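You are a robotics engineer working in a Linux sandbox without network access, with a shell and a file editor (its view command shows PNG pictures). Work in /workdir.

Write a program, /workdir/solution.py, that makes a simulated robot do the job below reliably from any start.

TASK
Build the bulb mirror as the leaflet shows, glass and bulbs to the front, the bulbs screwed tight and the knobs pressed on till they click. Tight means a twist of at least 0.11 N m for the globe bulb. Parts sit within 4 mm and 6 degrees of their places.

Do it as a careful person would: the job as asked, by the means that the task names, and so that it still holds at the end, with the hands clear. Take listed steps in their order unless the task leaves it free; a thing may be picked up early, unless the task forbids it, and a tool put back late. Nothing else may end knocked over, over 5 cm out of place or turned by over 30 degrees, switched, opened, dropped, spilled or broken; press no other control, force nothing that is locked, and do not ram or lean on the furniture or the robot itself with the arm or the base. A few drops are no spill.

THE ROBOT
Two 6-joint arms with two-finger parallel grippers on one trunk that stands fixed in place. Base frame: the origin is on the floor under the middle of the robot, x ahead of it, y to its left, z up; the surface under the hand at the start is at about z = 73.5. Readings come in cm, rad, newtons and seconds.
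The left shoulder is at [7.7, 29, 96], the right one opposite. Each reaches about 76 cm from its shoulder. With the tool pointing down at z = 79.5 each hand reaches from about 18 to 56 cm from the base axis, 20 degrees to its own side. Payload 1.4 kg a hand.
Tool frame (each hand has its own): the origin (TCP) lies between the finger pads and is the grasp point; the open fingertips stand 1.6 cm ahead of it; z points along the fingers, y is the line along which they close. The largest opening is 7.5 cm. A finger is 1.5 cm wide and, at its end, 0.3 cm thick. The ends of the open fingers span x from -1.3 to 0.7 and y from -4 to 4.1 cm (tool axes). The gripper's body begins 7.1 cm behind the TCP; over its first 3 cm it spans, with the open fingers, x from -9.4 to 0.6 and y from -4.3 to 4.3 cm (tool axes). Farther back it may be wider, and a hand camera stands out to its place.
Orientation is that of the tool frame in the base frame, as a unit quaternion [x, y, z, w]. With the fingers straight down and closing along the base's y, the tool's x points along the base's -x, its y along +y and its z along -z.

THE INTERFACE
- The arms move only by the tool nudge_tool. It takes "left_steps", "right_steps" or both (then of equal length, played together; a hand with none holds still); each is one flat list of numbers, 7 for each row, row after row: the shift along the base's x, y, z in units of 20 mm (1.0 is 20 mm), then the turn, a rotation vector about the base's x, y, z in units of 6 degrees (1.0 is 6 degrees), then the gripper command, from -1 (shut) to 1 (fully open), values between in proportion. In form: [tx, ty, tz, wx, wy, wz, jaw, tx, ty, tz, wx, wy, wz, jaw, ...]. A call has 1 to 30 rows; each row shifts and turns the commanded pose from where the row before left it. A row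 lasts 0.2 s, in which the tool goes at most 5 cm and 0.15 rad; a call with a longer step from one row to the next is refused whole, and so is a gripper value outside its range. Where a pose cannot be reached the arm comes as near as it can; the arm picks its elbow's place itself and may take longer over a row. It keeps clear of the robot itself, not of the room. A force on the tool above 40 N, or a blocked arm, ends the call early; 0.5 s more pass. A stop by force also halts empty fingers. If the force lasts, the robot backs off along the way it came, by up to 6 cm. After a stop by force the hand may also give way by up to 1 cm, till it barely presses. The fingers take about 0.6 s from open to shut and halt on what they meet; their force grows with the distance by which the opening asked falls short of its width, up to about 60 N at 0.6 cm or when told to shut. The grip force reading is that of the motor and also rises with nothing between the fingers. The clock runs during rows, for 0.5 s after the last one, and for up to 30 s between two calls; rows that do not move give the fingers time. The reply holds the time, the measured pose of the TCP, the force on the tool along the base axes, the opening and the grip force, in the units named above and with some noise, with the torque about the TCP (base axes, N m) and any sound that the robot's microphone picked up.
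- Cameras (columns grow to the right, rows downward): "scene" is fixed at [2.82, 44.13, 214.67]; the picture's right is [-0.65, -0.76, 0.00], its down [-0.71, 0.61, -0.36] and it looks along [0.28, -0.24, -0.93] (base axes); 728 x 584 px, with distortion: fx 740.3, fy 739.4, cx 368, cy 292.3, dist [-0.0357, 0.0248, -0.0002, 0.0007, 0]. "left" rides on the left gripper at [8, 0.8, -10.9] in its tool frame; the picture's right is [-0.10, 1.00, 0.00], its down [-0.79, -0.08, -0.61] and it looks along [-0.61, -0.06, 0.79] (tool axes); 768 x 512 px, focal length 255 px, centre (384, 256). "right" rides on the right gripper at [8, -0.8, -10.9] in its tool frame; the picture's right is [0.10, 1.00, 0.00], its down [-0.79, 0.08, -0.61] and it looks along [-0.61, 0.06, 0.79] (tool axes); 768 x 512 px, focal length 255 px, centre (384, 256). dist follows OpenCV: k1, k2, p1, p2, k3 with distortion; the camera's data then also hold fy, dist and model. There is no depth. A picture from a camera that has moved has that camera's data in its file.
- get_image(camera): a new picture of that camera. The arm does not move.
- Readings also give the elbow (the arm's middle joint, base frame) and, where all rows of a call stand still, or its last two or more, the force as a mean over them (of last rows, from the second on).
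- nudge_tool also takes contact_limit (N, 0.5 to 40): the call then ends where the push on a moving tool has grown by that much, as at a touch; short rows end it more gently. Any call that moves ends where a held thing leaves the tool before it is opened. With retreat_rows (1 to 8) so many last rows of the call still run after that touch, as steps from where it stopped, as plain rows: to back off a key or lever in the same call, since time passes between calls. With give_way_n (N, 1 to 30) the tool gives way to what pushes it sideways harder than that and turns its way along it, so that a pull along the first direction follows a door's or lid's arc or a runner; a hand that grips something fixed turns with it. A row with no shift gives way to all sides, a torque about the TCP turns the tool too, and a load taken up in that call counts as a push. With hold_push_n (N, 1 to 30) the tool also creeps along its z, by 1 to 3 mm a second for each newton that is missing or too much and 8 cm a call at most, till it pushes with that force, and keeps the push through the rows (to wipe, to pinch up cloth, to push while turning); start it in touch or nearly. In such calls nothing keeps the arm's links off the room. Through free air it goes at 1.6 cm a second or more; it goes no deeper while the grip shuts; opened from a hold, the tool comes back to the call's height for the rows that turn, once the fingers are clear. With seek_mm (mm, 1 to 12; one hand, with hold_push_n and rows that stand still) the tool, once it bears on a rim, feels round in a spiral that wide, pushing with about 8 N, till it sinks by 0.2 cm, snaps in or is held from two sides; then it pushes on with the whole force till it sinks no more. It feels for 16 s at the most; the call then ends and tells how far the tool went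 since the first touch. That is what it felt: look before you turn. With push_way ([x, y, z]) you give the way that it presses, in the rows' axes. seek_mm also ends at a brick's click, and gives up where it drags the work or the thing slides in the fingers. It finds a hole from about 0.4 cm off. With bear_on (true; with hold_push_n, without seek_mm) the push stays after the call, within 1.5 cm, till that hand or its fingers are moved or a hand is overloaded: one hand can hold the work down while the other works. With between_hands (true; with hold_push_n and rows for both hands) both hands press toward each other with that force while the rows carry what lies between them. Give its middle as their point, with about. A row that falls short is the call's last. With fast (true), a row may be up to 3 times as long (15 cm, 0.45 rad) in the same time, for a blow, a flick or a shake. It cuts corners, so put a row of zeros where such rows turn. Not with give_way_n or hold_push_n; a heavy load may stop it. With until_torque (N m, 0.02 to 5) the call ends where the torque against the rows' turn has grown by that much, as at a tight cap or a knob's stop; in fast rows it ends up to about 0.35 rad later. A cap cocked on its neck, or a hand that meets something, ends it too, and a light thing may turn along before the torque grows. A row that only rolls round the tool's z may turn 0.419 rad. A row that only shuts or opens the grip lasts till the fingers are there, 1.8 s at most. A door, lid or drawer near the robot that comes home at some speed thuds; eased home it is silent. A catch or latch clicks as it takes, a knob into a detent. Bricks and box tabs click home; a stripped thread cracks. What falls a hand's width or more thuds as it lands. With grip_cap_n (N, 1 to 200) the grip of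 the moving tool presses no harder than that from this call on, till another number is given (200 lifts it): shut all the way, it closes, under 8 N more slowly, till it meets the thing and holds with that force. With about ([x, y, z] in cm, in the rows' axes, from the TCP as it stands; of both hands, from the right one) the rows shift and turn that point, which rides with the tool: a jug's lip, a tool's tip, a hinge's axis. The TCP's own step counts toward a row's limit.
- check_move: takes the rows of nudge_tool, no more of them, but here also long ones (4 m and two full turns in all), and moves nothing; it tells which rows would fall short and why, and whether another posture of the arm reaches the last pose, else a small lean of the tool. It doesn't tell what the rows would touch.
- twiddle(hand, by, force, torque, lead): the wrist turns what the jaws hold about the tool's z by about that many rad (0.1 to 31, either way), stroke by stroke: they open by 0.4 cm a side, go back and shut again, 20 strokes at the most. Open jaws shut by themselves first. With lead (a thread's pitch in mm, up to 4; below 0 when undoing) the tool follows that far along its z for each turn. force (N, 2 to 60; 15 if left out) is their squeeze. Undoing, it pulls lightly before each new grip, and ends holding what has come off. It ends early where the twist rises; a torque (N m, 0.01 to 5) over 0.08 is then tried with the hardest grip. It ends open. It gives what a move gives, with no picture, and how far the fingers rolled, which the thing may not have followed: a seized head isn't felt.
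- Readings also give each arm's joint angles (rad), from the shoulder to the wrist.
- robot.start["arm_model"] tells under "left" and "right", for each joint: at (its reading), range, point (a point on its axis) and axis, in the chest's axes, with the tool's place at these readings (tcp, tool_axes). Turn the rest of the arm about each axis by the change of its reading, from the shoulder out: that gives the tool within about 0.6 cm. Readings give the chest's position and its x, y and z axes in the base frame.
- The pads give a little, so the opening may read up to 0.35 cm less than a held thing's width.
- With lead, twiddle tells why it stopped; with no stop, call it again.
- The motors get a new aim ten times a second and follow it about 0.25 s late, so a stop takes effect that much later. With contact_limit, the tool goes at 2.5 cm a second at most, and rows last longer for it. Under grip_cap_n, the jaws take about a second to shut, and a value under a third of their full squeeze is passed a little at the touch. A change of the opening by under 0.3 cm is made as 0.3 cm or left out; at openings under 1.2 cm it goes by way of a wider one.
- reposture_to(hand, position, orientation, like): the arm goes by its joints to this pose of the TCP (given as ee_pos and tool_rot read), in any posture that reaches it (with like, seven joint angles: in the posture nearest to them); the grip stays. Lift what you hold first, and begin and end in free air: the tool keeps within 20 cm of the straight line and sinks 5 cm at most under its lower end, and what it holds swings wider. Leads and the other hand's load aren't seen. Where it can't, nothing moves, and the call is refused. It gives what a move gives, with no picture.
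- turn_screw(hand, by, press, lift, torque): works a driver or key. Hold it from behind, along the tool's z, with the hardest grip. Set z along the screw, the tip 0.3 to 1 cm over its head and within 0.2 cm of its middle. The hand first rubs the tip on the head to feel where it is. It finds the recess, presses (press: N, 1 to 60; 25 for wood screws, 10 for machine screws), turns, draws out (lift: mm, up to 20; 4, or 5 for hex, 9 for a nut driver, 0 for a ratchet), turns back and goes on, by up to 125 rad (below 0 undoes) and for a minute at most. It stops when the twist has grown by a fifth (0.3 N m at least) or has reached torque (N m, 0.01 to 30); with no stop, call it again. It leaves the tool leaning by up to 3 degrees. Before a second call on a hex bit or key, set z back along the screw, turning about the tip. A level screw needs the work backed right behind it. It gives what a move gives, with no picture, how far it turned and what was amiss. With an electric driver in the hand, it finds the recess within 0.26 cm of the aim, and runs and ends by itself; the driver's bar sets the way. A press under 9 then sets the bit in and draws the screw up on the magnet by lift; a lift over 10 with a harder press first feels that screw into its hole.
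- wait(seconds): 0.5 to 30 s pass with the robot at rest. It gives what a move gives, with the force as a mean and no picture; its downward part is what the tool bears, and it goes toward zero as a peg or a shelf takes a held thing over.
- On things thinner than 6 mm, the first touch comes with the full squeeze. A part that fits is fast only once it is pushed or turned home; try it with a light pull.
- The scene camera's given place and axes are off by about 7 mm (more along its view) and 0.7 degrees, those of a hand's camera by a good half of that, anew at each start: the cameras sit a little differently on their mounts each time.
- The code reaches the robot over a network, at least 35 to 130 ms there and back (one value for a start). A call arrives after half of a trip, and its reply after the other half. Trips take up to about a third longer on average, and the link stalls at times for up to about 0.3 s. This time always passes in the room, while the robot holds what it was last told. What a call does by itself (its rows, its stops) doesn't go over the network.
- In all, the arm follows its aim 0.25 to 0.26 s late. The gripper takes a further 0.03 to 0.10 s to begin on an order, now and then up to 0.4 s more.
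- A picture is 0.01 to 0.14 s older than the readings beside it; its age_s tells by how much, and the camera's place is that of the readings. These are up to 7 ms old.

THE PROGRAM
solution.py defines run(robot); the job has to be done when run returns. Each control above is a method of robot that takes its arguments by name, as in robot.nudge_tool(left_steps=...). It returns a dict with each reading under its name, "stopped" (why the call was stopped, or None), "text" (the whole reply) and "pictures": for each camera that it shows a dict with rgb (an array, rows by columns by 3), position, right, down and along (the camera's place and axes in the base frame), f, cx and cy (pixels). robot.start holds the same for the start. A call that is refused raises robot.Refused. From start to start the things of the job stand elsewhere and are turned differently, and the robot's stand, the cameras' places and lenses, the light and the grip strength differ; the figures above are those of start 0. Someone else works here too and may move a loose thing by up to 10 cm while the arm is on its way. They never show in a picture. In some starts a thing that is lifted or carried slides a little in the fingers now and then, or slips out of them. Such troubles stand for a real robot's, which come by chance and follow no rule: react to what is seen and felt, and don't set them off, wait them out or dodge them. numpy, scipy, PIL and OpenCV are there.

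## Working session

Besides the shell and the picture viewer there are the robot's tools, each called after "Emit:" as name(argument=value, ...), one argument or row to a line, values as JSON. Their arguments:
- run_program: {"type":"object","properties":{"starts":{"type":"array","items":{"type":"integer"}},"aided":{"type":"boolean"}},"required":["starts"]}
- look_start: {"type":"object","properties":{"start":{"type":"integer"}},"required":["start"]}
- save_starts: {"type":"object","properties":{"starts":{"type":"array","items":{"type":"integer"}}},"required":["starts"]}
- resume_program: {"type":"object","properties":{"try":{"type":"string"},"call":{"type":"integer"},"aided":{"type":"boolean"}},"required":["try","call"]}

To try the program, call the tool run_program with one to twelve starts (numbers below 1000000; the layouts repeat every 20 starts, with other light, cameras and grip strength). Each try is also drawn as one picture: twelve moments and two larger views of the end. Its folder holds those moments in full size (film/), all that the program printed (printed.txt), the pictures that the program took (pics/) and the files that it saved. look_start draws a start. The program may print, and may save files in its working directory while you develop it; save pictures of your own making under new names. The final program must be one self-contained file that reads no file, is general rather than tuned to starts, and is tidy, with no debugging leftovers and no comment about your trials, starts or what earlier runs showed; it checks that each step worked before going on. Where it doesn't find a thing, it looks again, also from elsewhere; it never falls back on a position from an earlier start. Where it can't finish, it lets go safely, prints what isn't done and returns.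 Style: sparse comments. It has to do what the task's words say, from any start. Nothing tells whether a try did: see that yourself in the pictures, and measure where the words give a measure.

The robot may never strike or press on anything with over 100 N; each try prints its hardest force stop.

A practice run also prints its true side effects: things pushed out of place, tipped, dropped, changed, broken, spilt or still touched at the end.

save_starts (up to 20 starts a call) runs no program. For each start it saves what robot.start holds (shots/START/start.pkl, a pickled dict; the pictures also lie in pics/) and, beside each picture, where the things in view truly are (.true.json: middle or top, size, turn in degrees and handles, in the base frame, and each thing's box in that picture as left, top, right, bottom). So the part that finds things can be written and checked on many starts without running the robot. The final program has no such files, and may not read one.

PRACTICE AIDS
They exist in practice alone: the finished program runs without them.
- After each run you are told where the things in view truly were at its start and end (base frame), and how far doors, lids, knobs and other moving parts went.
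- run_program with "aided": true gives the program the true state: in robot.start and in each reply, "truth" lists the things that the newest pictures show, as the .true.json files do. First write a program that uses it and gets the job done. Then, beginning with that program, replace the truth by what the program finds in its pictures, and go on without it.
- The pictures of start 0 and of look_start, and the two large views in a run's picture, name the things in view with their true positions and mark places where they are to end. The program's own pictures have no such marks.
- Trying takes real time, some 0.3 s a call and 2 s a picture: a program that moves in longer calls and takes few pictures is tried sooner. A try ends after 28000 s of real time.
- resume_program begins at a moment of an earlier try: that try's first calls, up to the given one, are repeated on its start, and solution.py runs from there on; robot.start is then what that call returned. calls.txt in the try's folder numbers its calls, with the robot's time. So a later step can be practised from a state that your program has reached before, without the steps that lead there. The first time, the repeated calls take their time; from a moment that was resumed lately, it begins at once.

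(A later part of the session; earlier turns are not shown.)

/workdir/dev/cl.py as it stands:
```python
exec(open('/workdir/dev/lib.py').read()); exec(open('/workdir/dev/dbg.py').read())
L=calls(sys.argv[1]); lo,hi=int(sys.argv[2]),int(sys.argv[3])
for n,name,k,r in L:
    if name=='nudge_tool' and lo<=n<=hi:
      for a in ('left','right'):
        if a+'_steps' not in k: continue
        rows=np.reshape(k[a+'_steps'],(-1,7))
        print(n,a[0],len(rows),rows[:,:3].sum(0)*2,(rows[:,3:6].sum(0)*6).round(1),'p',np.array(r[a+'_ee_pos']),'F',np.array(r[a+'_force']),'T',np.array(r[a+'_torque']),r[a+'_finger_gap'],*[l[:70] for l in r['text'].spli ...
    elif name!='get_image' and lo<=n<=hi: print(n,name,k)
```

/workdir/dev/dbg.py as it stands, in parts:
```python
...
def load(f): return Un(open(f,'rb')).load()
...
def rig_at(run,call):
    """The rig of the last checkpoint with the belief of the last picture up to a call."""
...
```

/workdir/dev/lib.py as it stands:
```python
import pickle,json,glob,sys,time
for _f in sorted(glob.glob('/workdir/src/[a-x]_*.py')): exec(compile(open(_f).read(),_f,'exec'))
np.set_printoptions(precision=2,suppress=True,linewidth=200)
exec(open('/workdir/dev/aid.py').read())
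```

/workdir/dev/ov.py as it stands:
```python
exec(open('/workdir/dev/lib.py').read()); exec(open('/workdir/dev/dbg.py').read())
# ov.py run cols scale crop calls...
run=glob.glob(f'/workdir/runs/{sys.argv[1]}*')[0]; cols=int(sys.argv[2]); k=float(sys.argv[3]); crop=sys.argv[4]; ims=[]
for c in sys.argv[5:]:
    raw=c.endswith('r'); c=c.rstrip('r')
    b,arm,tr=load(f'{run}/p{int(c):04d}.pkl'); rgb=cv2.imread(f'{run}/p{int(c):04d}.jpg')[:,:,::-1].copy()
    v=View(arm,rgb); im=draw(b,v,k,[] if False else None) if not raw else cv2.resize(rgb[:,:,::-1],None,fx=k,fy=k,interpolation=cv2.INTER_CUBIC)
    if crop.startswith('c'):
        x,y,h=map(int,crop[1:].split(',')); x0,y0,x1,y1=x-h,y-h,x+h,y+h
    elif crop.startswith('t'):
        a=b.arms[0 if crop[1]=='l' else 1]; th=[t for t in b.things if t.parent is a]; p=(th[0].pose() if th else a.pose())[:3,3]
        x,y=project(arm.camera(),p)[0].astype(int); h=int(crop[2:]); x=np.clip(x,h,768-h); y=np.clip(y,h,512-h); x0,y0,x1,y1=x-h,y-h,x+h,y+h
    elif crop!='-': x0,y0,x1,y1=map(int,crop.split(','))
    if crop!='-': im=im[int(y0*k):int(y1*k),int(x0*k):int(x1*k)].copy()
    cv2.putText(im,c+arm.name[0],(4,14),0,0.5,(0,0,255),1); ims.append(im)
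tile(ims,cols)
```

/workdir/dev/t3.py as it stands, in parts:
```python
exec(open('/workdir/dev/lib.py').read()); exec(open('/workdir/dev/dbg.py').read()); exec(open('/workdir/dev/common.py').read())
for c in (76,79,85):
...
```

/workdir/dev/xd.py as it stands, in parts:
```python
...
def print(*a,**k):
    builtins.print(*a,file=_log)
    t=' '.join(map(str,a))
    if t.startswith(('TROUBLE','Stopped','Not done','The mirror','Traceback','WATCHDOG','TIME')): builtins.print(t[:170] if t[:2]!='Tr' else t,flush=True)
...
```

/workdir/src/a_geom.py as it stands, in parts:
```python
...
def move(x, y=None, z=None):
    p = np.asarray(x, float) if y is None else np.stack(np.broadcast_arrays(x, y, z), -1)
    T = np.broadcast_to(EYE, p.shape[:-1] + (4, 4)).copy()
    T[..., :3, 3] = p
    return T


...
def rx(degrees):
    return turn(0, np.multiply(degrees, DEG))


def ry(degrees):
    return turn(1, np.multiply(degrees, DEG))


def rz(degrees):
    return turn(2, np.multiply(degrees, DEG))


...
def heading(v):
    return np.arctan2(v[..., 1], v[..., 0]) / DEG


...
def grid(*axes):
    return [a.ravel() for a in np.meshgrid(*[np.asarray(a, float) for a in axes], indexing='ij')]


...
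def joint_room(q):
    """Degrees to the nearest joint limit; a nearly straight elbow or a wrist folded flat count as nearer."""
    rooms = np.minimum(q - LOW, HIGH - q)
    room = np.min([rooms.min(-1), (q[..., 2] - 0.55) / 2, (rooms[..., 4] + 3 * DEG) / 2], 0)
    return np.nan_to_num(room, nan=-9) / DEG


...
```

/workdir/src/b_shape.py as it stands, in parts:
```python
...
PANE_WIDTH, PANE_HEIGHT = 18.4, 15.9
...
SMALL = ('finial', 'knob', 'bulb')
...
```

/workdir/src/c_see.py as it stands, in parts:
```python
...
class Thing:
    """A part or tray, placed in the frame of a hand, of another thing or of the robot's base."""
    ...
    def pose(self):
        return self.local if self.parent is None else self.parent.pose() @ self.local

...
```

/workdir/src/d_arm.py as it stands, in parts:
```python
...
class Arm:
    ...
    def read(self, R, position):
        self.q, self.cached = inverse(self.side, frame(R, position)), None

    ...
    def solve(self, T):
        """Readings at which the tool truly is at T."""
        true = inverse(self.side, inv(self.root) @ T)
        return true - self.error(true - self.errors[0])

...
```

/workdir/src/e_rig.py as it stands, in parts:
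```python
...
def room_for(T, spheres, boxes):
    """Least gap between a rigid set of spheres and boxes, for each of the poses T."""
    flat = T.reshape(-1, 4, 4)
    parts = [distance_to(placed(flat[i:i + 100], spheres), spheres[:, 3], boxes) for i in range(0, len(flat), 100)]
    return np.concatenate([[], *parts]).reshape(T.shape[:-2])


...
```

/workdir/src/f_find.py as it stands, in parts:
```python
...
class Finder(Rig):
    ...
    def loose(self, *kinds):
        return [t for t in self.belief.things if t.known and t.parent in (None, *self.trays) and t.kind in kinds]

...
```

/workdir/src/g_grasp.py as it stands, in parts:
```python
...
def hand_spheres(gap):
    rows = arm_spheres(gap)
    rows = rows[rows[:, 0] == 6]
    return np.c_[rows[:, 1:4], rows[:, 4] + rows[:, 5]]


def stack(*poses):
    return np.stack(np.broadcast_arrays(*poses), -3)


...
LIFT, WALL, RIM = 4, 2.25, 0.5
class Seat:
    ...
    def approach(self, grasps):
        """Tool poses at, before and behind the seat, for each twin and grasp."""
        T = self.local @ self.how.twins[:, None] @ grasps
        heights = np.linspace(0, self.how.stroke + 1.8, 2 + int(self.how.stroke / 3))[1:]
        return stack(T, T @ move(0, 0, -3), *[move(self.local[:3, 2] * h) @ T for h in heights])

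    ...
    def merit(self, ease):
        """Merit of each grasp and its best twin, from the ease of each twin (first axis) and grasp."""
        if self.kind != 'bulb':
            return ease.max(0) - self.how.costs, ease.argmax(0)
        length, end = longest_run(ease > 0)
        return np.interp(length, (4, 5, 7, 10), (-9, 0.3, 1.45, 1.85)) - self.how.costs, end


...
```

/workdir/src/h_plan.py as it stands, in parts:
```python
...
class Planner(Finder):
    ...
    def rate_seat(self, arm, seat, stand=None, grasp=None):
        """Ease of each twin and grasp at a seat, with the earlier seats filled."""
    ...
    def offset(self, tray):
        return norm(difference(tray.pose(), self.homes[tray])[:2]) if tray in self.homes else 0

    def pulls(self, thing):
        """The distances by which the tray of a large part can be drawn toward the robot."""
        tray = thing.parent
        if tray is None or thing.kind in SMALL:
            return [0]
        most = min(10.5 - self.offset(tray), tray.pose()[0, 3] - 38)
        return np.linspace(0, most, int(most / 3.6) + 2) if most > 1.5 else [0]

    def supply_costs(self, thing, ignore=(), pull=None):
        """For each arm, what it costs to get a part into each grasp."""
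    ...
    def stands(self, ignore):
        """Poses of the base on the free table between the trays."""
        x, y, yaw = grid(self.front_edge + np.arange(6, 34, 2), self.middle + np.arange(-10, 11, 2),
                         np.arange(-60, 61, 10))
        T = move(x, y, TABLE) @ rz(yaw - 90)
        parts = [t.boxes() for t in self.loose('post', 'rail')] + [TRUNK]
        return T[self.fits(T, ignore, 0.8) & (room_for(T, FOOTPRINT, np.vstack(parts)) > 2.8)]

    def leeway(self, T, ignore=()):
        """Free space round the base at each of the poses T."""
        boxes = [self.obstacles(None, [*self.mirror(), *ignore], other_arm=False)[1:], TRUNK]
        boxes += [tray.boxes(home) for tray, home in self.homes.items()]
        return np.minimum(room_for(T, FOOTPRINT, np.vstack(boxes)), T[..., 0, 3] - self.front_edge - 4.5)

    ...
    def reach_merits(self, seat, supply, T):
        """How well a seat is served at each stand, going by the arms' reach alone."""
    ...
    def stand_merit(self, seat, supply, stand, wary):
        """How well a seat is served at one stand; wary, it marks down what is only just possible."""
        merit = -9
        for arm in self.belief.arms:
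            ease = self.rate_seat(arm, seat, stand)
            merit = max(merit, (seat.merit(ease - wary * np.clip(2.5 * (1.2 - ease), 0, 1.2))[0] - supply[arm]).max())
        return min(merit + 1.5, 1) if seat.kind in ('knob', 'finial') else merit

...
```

```bash
cd /workdir; cat > dev/q.py <<'EOF'
exec(open('/workdir/dev/lib.py').read()); exec(open('/workdir/dev/dbg.py').read()); exec(open('/workdir/dev/common.py').read())
def report(rig):
    print('base',rig.base.pose()[:3,3],round(heading(rig.base.pose()[:3,1])),'leeway',rig.leeway(rig.base.pose()))
    for t in rig.trays: print(' ',t.kind,t.pose()[:3,3],round(heading(t.pose()[:3,1]),1),rig.offset(t))
    seat=rig.seats[2]; pane=rig.loose('pane')[0]
    print(' pane',pane.pose()[:3,3],pane.pose()[:3,2], rig.pulls(pane))
    for pull in rig.pulls(pane):
        sup=rig.supply_costs(pane,pull=pull); print('  pull',pull,{a.name:((sup[a]<2).sum(),(sup[a]<5).sum()) for a in sup})
    sup=rig.supply_costs(pane)
    for a in rig.belief.arms:
        e=rig.rate_seat(a,seat); print(' ',a.name,'seat grasps',(e>0).sum(),e.max(),'best',(seat.merit(e)[0]-sup[a]).max())
    T=rig.stands(rig.loose(*SMALL))
    m=np.concatenate([rig.reach_merits(seat,sup,p) for p in np.array_split(T,8)])
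    print(' stands',len(T),(m>-2).sum())
    print(' ',' '.join('(%.0f,%.0f|%.0f)%.1f/%.1f'%(*T[k][:2,3],heading(T[k][:3,1]),m[k],rig.stand_merit(seat,sup,T[k],True)) for k in np.argsort(-m)[:22] if m[k]>-2))
for run,c in (('030_start106',44),('030_start106',164),('030_start108',43),('030_start108',163)):
    print('==',run,c); report(load(f'/workdir/runs/{run}/c{c:04d}.pkl')[0])
print('== 188'); report(rig_at('030_start108',188))
EOF
timeout 500 python3 dev/q.py 2>&1 | cut -c1-700; python3 dev/ov.py 030_start108 2 0.9 - 163 166 182 186 2>&1 | tail -3
```

```text
== 030_start106 44
base [51.78 -4.35 73.52] -80 leeway 3.1123993660172555
  bulb tray [ 49.18 -35.82  73.42] -0.6 0
  frame tray [49.16 28.59 73.34] -5.4 0
 pane [ 60.67 -35.91  74.  ] [-0.  0.  1.] [ 0.   3.5  7.  10.5]
  pull 0.0 {'left': (np.int64(0), np.int64(0)), 'right': (np.int64(0), np.int64(0))}
  pull 3.5 {'left': (np.int64(0), np.int64(0)), 'right': (np.int64(0), np.int64(0))}
  pull 7.0 {'left': (np.int64(0), np.int64(0)), 'right': (np.int64(0), np.int64(0))}
  pull 10.5 {'left': (np.int64(0), np.int64(76)), 'right': (np.int64(111), np.int64(111))}
  left seat grasps 0 -9.0 best -12.420855815795694
  right seat grasps 0 -9.0 best -9.8425
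 stands 481 0
  
== 030_start106 164
base [58.57 -3.26 73.52] -10 leeway 2.7993708191562723
  bulb tray [ 49.32 -35.76  73.42] -0.6 0
  frame tray [45.52 29.03 73.41] -5.3 3.630839695818485
 pane [ 60.82 -35.84  74.06] [ 0. -0.  1.] [ 0.   3.5  7.  10.5]
  pull 0.0 {'left': (np.int64(0), np.int64(0)), 'right': (np.int64(0), np.int64(0))}
  pull 3.5 {'left': (np.int64(0), np.int64(0)), 'right': (np.int64(0), np.int64(0))}
  pull 7.0 {'left': (np.int64(0), np.int64(0)), 'right': (np.int64(0), np.int64(0))}
  pull 10.5 {'left': (np.int64(0), np.int64(76)), 'right': (np.int64(104), np.int64(104))}
  left seat grasps 0 -9.0 best -12.442214853940724
  right seat grasps 0 -9.0 best -9.8425
 stands 481 0
  
== 030_start108 43
base [49.32  0.96 73.53] -4 leeway 2.5839566617842413
  bulb tray [ 49.17 -29.72  73.46] -0.0 0
  frame tray [48.16 32.3  73.37] 6.2 0
 pane [ 60.66 -29.77  74.01] [0.01 0.   1.  ] [ 0.   3.5  7.  10.5]
  pull 0.0 {'left': (np.int64(0), np.int64(0)), 'right': (np.int64(0), np.int64(0))}
  pull 3.5 {'left': (np.int64(0), np.int64(0)), 'right': (np.int64(0), np.int64(0))}
  pull 7.0 {'left': (np.int64(0), np.int64(48)), 'right': (np.int64(4), np.int64(4))}
  pull 10.5 {'left': (np.int64(0), np.int64(74)), 'right': (np.int64(168), np.int64(168))}
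  left seat grasps 0 -9.0 best -12.381833333333333
  right seat grasps 0 -9.0 best -9.771904306356399
 stands 290 7
  (39,-4|-60)-0.1/-0.0 (39,-2|-60)-0.3/-0.1 (39,-2|-50)-0.4/-0.2 (39,-0|-60)-0.5/-0.3 (39,-0|-50)-0.5/-0.3 (41,-2|-60)-0.5/-0.3 (39,-0|-40)-0.7/-0.7
== 030_start108 163
base [38.56 -0.05 73.58] -39 leeway 1.2036961059834752
  bulb tray [ 48.95 -29.99  73.47] -0.1 0
  frame tray [38.15 30.98 73.48] 6.2 10.028581796239667
 pane [ 60.43 -30.06  74.03] [0.01 0.   1.  ] [ 0.   3.5  7.  10.5]
  pull 0.0 {'left': (np.int64(0), np.int64(0)), 'right': (np.int64(0), np.int64(0))}
  pull 3.5 {'left': (np.int64(0), np.int64(0)), 'right': (np.int64(0), np.int64(0))}
  pull 7.0 {'left': (np.int64(0), np.int64(48)), 'right': (np.int64(4), np.int64(4))}
  pull 10.5 {'left': (np.int64(0), np.int64(74)), 'right': (np.int64(168), np.int64(168))}
  left seat grasps 0 -9.0 best -12.382841440078362
  right seat grasps 7 1.7999999999999998 best -0.5651023265009893
 stands 335 6
  (39,-4|-60)-0.2/-0.1 (39,-2|-60)-0.4/-0.2 (39,-2|-50)-0.4/-0.2 (39,-0|-60)-0.6/-0.4 (39,-0|-50)-0.6/-0.4 (41,-2|-60)-0.6/-0.4
== 188
base [38.43  0.03 73.58] -39 leeway 1.0682131543898308
  bulb tray [ 38.24 -29.92  73.5 ] 0.3 0
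  frame tray [38.16 31.05 73.48] 6.0 10.008828028823336
 pane [ 49.71 -29.39  74.13] [0.09 0.   1.  ] [0]
  pull 0 {'left': (np.int64(0), np.int64(0)), 'right': (np.int64(0), np.int64(0))}
  left seat grasps 0 -9.0 best -29.02
  right seat grasps 7 1.7999999999999998 best -18.736666666666668
 stands 354 0
  
```

View /workdir/v/a.png

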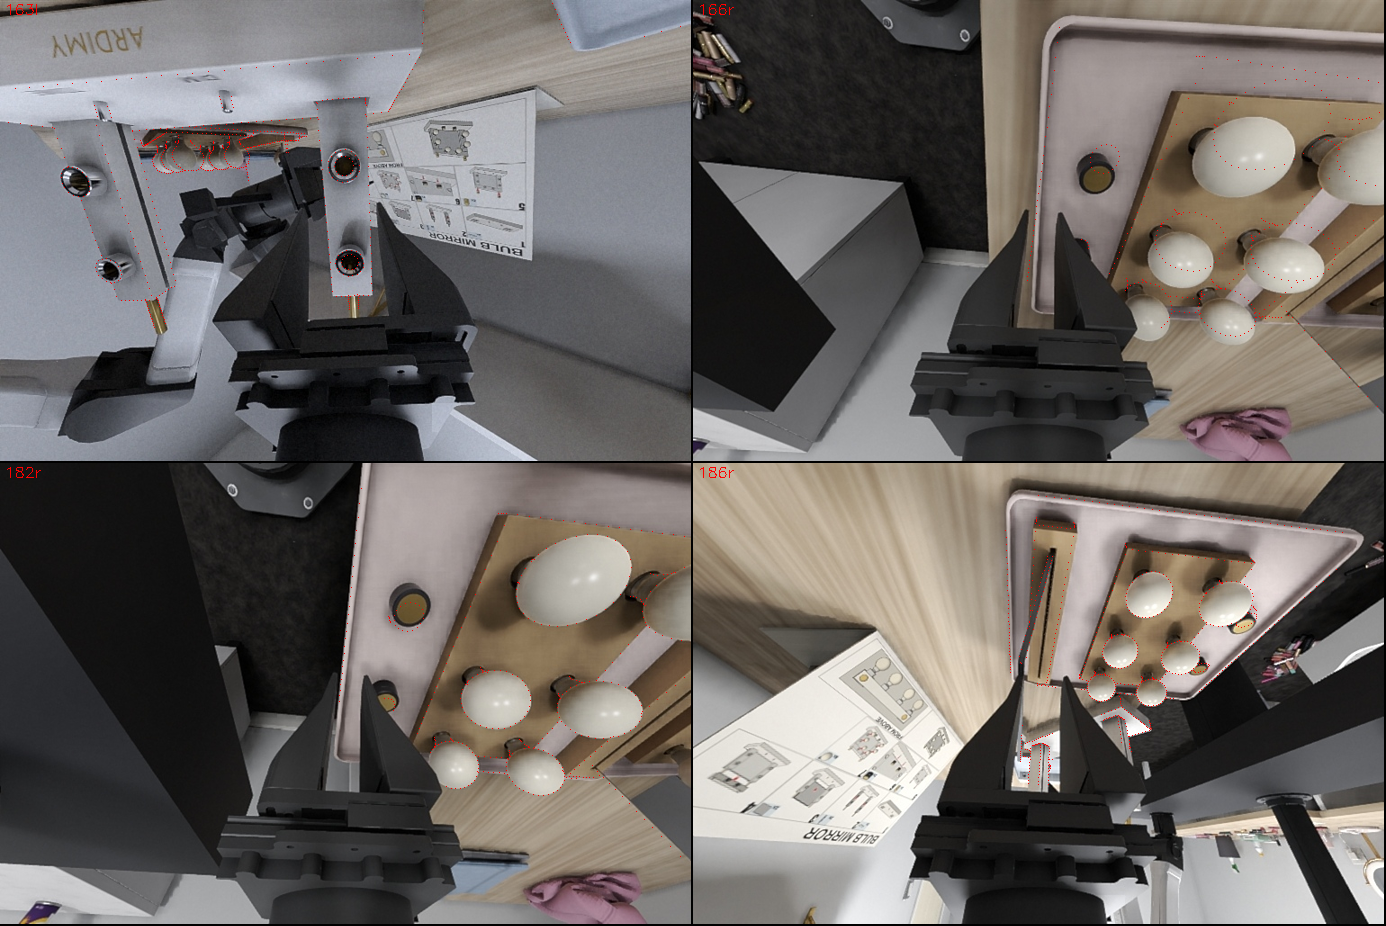

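```bash
cd /workdir; cat > dev/q.py <<'EOF'
exec(open('/workdir/dev/lib.py').read()); exec(open('/workdir/dev/dbg.py').read()); exec(open('/workdir/dev/common.py').read())
np.set_printoptions(linewidth=200)
rig=load('/workdir/runs/030_start106/c0044.pkl')[0]
arm=rig.right; pane=rig.loose('pane')[0]; P=pane.pose()
tilts=np.arange(-70,71,10)
print('tilts',tilts)
for pull,lean in ((10.5,0),(10.5,5),(10.5,10),(13,0),(13,5),(7,10)):
  for flip in (0,180):
    best=[]
    for t in tilts:
        x,d=grid(np.arange(-7.5,8,2.5),(0.4,2.0,3.6))
        G=move(x,0,PANE_HEIGHT-d)@ry(180+t)@rz(flip)
        T=move(-pull,0,0)@P@rx(lean)@G
        poses=stack(T,T@move(0,0,-2),T@move(0,0,-4),move(Z*LIFT)@T)
        r=joint_room(arm.solve(poses)).min(-1)
        best.append(r.max())
    print('pull',pull,'lean',lean,'flip',flip,np.round(best).astype(int))
print((P@rx(5))[:3,2])
seat=rig.seats[2]
boxes=np.vstack([Thing('base').boxes()]+[s.boxes() for s in rig.seats[:2]])
x,d,t,f=grid(np.arange(-7.5,8,2.5),(0.4,2.0,3.6),tilts,(0,180))
G=move(x,0,PANE_HEIGHT-d)@ry(180+t)@rz(f)
poses=seat.approach(G)[0]
free=room_for(poses,hand_spheres(1.2),boxes).min(-1)>0.1
print('free per tilt',[int(free[t==k].sum()) for k in tilts])
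T=rig.stands(rig.loose(*SMALL))
for a in rig.belief.arms:
  for flip in (0,180):
    out=[];out2=[]
    for k in tilts:
        sel=free&(t==k)&(f==flip)
        if not sel.any(): out.append(0); out2.append(0); continue
        r=joint_room(a.solve(T[:,None,None]@poses[sel])).min(-1).max(-1)
        out.append(int((r>5).sum())); out2.append(int((r>10).sum()))
    print(a.name,flip,np.array(out),np.array(out2))
EOF
timeout 500 python3 dev/q.py 2>&1 | cut -c1-220
```

```text
tilts [-70 -60 -50 -40 -30 -20 -10   0  10  20  30  40  50  60  70]
pull 10.5 lean 0 flip 0 [   3   13   16   15   13   11    9    9    9    8    6    2   -5  -18 -516]
pull 10.5 lean 0 flip 180 [   3   13   17   17   17   16   12    9    9    8    7    3   -4  -15 -516]
pull 10.5 lean 5 flip 0 [  9  16  21  22  21  20  20  20  20  20  17  13   5  -6 -28]
pull 10.5 lean 5 flip 180 [ 11  16  21  23  23  22  21  20  20  20  18  14   6  -5 -22]
pull 10.5 lean 10 flip 0 [  8  16  21  27  27  26  26  26  26  26  25  22  14   2 -17]
pull 10.5 lean 10 flip 180 [ 11  16  21  26  28  27  27  26  26  26  20  13   4  -8 -25]
pull 13 lean 0 flip 0 [  8  16  21  21  19  17  14  14  14  14  11   7   1  -8 -24]
pull 13 lean 0 flip 180 [  9  17  21  23  22  20  17  14  14  13  12   8   2  -8 -24]
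pull 13 lean 5 flip 0 [  8  16  21  27  25  25  24  24  24  24  21  17  10  -1 -16]
pull 13 lean 5 flip 180 [ 12  17  21  26  27  26  26  24  24  24  20  13   4  -7 -23]
pull 7 lean 10 flip 0 [   9   16   21   21   20   20   20   20   20   19   18   15    8   -7 -516]
pull 7 lean 10 flip 180 [ 11  16  20  22  22  21  20  20  20  20  20  14   6  -6 -23]
[-0.09  0.    1.  ]
free per tilt [0, 0, 0, 3, 7, 14, 21, 24, 21, 14, 7, 3, 0, 0, 0]
left 0 [  0   0   0 121  52  29   0   0   0   0   0   0   0   0   0] [ 0  0  0 95 29 12  0  0  0  0  0  0  0  0  0]
left 180 [0 0 0 0 1 0 0 0 0 0 0 0 0 0 0] [0 0 0 0 0 0 0 0 0 0 0 0 0 0 0]
right 0 [0 0 0 0 0 0 0 0 0 0 0 0 0 0 0] [0 0 0 0 0 0 0 0 0 0 0 0 0 0 0]
right 180 [  0   0   0   0   0   0   0   0   0  10  55 114   0   0   0] [ 0  0  0  0  0  0  0  0  0  0 29 93  0  0  0]
```

```bash
cd /workdir; awk '/SEAT 7 knob/{on=1} /SEAT 8/{on=0} on' runs/030_start101/log.txt | cut -c1-150 | head -70; python3 dev/cl.py 030_start101 366 425 | cut -c1-130 | head -70
```

```text
SEAT 7 knob right
  look 1096 r bu0.72/1/1 kn0.94/1/1 bu0.52/3/1 ba0.80/0/1 pa0.90/1/1
reach knob [-0.4 -0.3 -0.7]
  look 1098 r bu0.68/1/1 kn0.91/1/1 ba0.79/0/1
reach knob [-0.1  0.5  1. ]
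grasp knob 1099 [-0.04 -0.07 -0.06] [-0.52  0.26  0.37]
  look 1102 r bu0.75/2/1 bu0.67/0/1 kn0.94/0/2 ba0.72/2/1 kn0.91/1/0 pa0.91/0/1
  look 1104 r kn0.92/0/0 bu0.73/2/2 bu0.58/1/1 ba0.72/3/1 kn0.91/1/0 po0.70/0/1 pa0.90/1/1
  look 1114 r bu0.61/2/2 bu0.74/1/1 ra0.62/1/1 bu0.59/2/0 bu0.67/1/0 po0.48/0/1 ba0.64/1/0 kn0.79/0/0 bu0.75/1/0 bu0.69/0/0 bu0.72/1/0 po0.66/1/0 fr0.
reach knob [-1.3 -1.3  3.2]
  look 1116 r bu0.55/1/1 po0.52/2/1 ra0.59/0/0 ba0.64/1/0 bu0.76/2/1 kn0.94/0/0 bu0.60/1/0 bu0.69/1/0 po0.72/1/0 bu0.71/1/0 kn0.88/0/0 bu0.69/0/0 bu0.
reach knob [-0.7 -1.9  2.4]
reach knob [-2. -2.  2.]
grasp knob 1118 [ 0.04 -0.12  0.12] [ 0.26 -0.15  0.09]
  look 1121 r bu0.65/3/2 ra0.58/2/1 bu0.60/2/1 bu0.62/2/0 po0.50/0/1 bu0.68/1/0 ba0.61/1/0 kn0.83/0/0 bu0.74/0/0 kn0.66/2/2 bu0.60/1/0 po0.67/0/0 bu0.
checkpoint fetched 1121 t 2108.5
Stopped: dev: too many troubles.
  look 1124 r kn0.85/1/1 bu0.53/2/2 bu0.63/2/0 ra0.67/2/1 po0.63/1/0 ba0.74/1/0 bu0.54/1/0 fr0.79/0/0 pa0.89/0/1
Not done: a knob is not fitted.
TIME 3498 177
367 l 6 [0.04 0.16 3.51] [-0.2 -0.2 -0.4] p [ 24.62 -15.37  83.88] F [ 0.6 -1.6 -0.1] T [ 0.05 -0.02  0.02] 3.37 
368 r 20 [ 24.92  21.25 -18.52] [ -5.7   1.  106.3] p [ 53.38 -20.38  85.68] F [-2.5 -0.9  0.2] T [-0.02  0.02 -0.03] 1.36 
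370 r 18 [-22.81   3.78  27.5 ] [ -3.5 -43.1   9.2] p [ 30.86 -15.69 113.19] F [0.7 1.  1.1] T [ 0.04 -0.02  0.08] 1.36 
371 r 17 [-15.56  -2.93 -21.56] [-57.5  55.5  24.4] p [ 15.5  -19.18  91.5 ] F [ 0.2 -0.5  0.5] T [ 0.   -0.01  0.01] 1.36 
373 r 1 [0. 0. 0.] [0. 0. 0.] p [ 15.48 -19.2   91.46] F [ 0.  -0.3 -0.3] T [-0.01 -0.05  0.01] 3.37 
374 l 30 [ 4.61 58.29 20.4 ] [ 26.2  17.2 170.7] p [ 29.1   42.89 104.6 ] F [1.9 0.5 1.2] T [-0.03 -0.02 -0.09] 3.37 
375 r 19 [  7.99   5.15 -10.75] [  1.9 -26.1 -72.6] p [ 23.1  -14.23  81.06] F [-0.3 -0.3  0.4] T [ 0.    0.02 -0.02] 3.37 
377 r 6 [ 0.03 -0.56 -1.73] [ 0.3 -0.1 -0.2] p [ 23.09 -14.67  79.27] F [-0.4 -0.2  0.6] T [-0.03  0.04 -0.03] 3.37 
379 r 7 [-0.2  -0.93 -2.19] [-0.  -0.1  0. ] p [ 22.93 -15.55  76.93] F [-0.2  0.   1.1] T [-0.02  0.01 -0.03] 3.37 
380 r 1 [0. 0. 0.] [0. 0. 0.] p [ 22.98 -15.58  76.93] F [-0.7  0.6  1.1] T [ 0.03 -0.05  0.  ] 2.35 {'grip_cap_n': 55}
381 r 8 [-0.02 -0.08  4.27] [-0.2  0.2 -0. ] p [ 23.09 -15.6   80.86] F [ 0.2  0.7 -1.6] T [ 0.02  0.   -0.03] 2.35 
383 r 9 [10.38 12.22 -1.99] [ 1.9  0.3 30. ] p [33.09 -3.67 79.39] F [-1.2 -2.   0.2] T [-0.03  0.01  0.04] 2.35 
385 r 6 [ 0.09  0.23 -1.98] [-0.1  0.2  0.5] p [33.41 -3.49 77.48] F [-1.2 -2.   0.5] T [-0.03  0.    0.02] 2.28 
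386 r 4 [-0.31  0.   -0.55] [-0.2  0.1  0.4] p [33.09 -3.34 76.81] F [-0.5  0.3  0.7] T [-0.01  0.03 -0.01] 2.28 
387 r 3 [0.2  0.06 0.17] [ 0.8 -0.5 -0.2] p [33.19 -3.55 76.83] F [-0.1  1.3  0.7] T [-0.01  0.01  0.02] 2.28 
388 r 4 [-0.2   0.14 -0.79] [ 1.1  1.5 -0.8] p [33.22 -3.56 76.69] F [-2.4 -0.7  5.6] T [-0.03 -0.05 -0.03] 2.28 
389 r 3 [-0.05 -0.48  0.49] [-2.6 -0.6  0.5] p [33.23 -3.65 76.77] F [-0.8 -0.7  4. ] T [ 0.05 -0.01 -0.03] 2.28 
390 r 1 [0. 0. 0.] [0. 0. 0.] p [33.22 -3.66 76.86] F [ 0.  -0.1 -0.5] T [0.01 0.   0.  ] 3.4 
391 r 7 [-0.49  1.36  3.48] [ 1.   0.3 -0.9] p [32.96 -2.37 79.68] F [ 0.3  0.7 -0.9] T [-0.02 -0.02  0.  ] 3.4 
392 r 1 [0. 0. 0.] [0. 0. 0.] p [32.96 -2.37 79.7 ] F [ 0.2  0.9 -1.8] T [ 0.02 -0.04  0.06] 3.4 
393 r 13 [ 1.98 -3.99 -1.05] [57.  23.2  6.6] p [34.46 -6.52 78.76] F [ 1.9  1.2 -1.1] T [-0.01 -0.01 -0.01] 3.4 
395 r 6 [-0.43  0.83 -1.52] [-0.2  0.8 -1.2] p [34.26 -5.53 77.36] F [-1.4 -0.9 -0.2] T [-0.03 -0.02  0.  ] 3.4 
397 r 7 [-0.98  1.39 -1.8 ] [-0.   0.   0.4] p [33.38 -4.11 75.78] F [-0.1 -0.9  0.1] T [-0.01  0.02 -0.02] 3.4 
398 r 3 [-0.11 -0.02 -0.26] [-0.1  0.2  0. ] p [33.34 -4.14 75.53] F [0.1 0.3 0.4] T [-0.04  0.    0.03] 3.4 
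399 r 1 [0. 0. 0.] [0. 0. 0.] p [33.33 -4.06 75.5 ] F [-1.3 -1.8  0.6] T [-0.03 -0.07  0.01] 2.38 {'grip_cap_n': 55}
400 r 8 [-0.04 -0.08  4.31] [-0.1  0.1  0.2] p [33.21 -4.11 79.4 ] F [ 0.8 -0.6 -1.4] T [-0.03 -0.03  0.01] 2.38 
402 r 22 [ 6.9  20.    2.25] [-10.2 -26.5 -97. ] p [39.83 15.82 82.02] F [-2.  -3.1 -0.1] T [-0.02 -0.02  0.  ] 2.38 
404 r 5 [ 0.55 -0.47 -0.65] [ 1.  -1.5 -2.8] p [40.29 15.23 80.86] F [ 1.9  2.6 -1.2] T [0.   0.01 0.04] 2.38 
405 l 18 [ 10.78 -13.22 -18.12] [-51.6 -38.6 -64. ] p [39.54 29.79 86.32] F [ 0.5 -0.7  0.5] T [0.03 0.04 0.03] 3.37 
407 r 3 [-0.1   0.48 -0.47] [ 0.1 -0.1  0.3] p [40.4  15.92 80.95] F [-2.5 -2.9  0.5] T [-0.05 -0.02  0.03] 2.38 
410 r 4 [-0.48 -0.36 -0.95] [-1.7  0.1  1.8] p [39.94 15.64 80.08] F [-0.1  0.4  1.5] T [-0.04  0.05 -0.04] 2.38 
411 r 2 [0.12 0.31 0.21] [ 0.4 -0.3  0.1] p [40.13 16.07 80.33] F [-0.4 -2.7  0.5] T [0.05 0.01 0.01] 2.38 
412 r 3 [-0.14 -0.23  0.2 ] [-0.1  0.1 -0. ] p [39.91 15.68 79.91] F [ 2.1  1.7 -1.8] T [ 0.02  0.02 -0.03] 2.38 
413 r 3 [0.17 0.3  0.55] [ 0.7 -0.4  0. ] p [39.97 15.87 80.36] F [ 0.7  0.3 -1.5] T [0.01 0.   0.  ] 2.38 
414 r 3 [-0.13 -0.28 -1.1 ] [-0.7  0.5 -0. ] p [39.87 15.71 79.84] F [1.3 0.5 0.3] T [-0.01  0.   -0.01] 2.38 
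415 r 3 [ 0.19  0.16 -0.26] [ 0.3 -0.2 -0.1] p [40.09 15.77 79.61] F [-3.6 -3.9  2. ] T [-0.01  0.04 -0.02] 2.38 
416 r 4 [-0.2   0.14 -0.23] [1.2 1.1 0.7] p [40.21 15.66 79.57] F [-3.  -3.5  6.2] T [-0.01  0.   -0.02] 2.38 
417 r 18 [-1.03 -1.45 -0.67] [-3.1  2.6  0.2] p [39.91 15.69 79.32] F [ 3.   0.4 -0.6] T [ 0.05 -0.07  0.04] 2.38 
418 r 4 [1.3  0.25 0.71] [ 0.6 -3.3 -0.5] p [40.2  15.53 79.45] F [-0.2  0.5 -0.4] T [0.04 0.03 0.01] 2.38 
419 r 3 [-0.13  0.06 -0.73] [-0.5 -0.1  0.4] p [40.13 15.52 79.05] F [0.  1.5 1.3] T [ 0.02  0.   -0.03] 2.38 
420 r 3 [-0.15  0.28 -0.33] [-0.1  0.   0.3] p [40.16 15.58 78.85] F [-3.9 -3.7  5.1] T [ 0.06  0.01 -0.02] 2.38 
421 r 10 [-2.61 -2.51 -2.44] [-6.3  6.7  1.8] p [39.86 15.33 78.34] F [-0.3  1.7 18.9] T [ 0.13 -0.09 -0.02] 2.38 heard: snap 
422 r 6 [2.07 1.58 2.52] [ 4.4 -6.3 -1.5] p [40.09 15.56 78.8 ] F [1.9 3.8 1.7] T [0.16 0.05 0.07] 2.38 
423 r 1 [0. 0. 0.] [0. 0. 0.] p [39.69 14.95 78.54] F [-1.5 -1.1  0. ] T [ 0.   -0.03 -0.02] 3.4 
424 r 7 [-2.32 -0.95  2.56] [-0.4  0.7 -0.8] p [37.07 13.29 80.49] F [ 0.7 -0.6 -1.2] T [ 0.    0.05 -0.01] 3.4 
```

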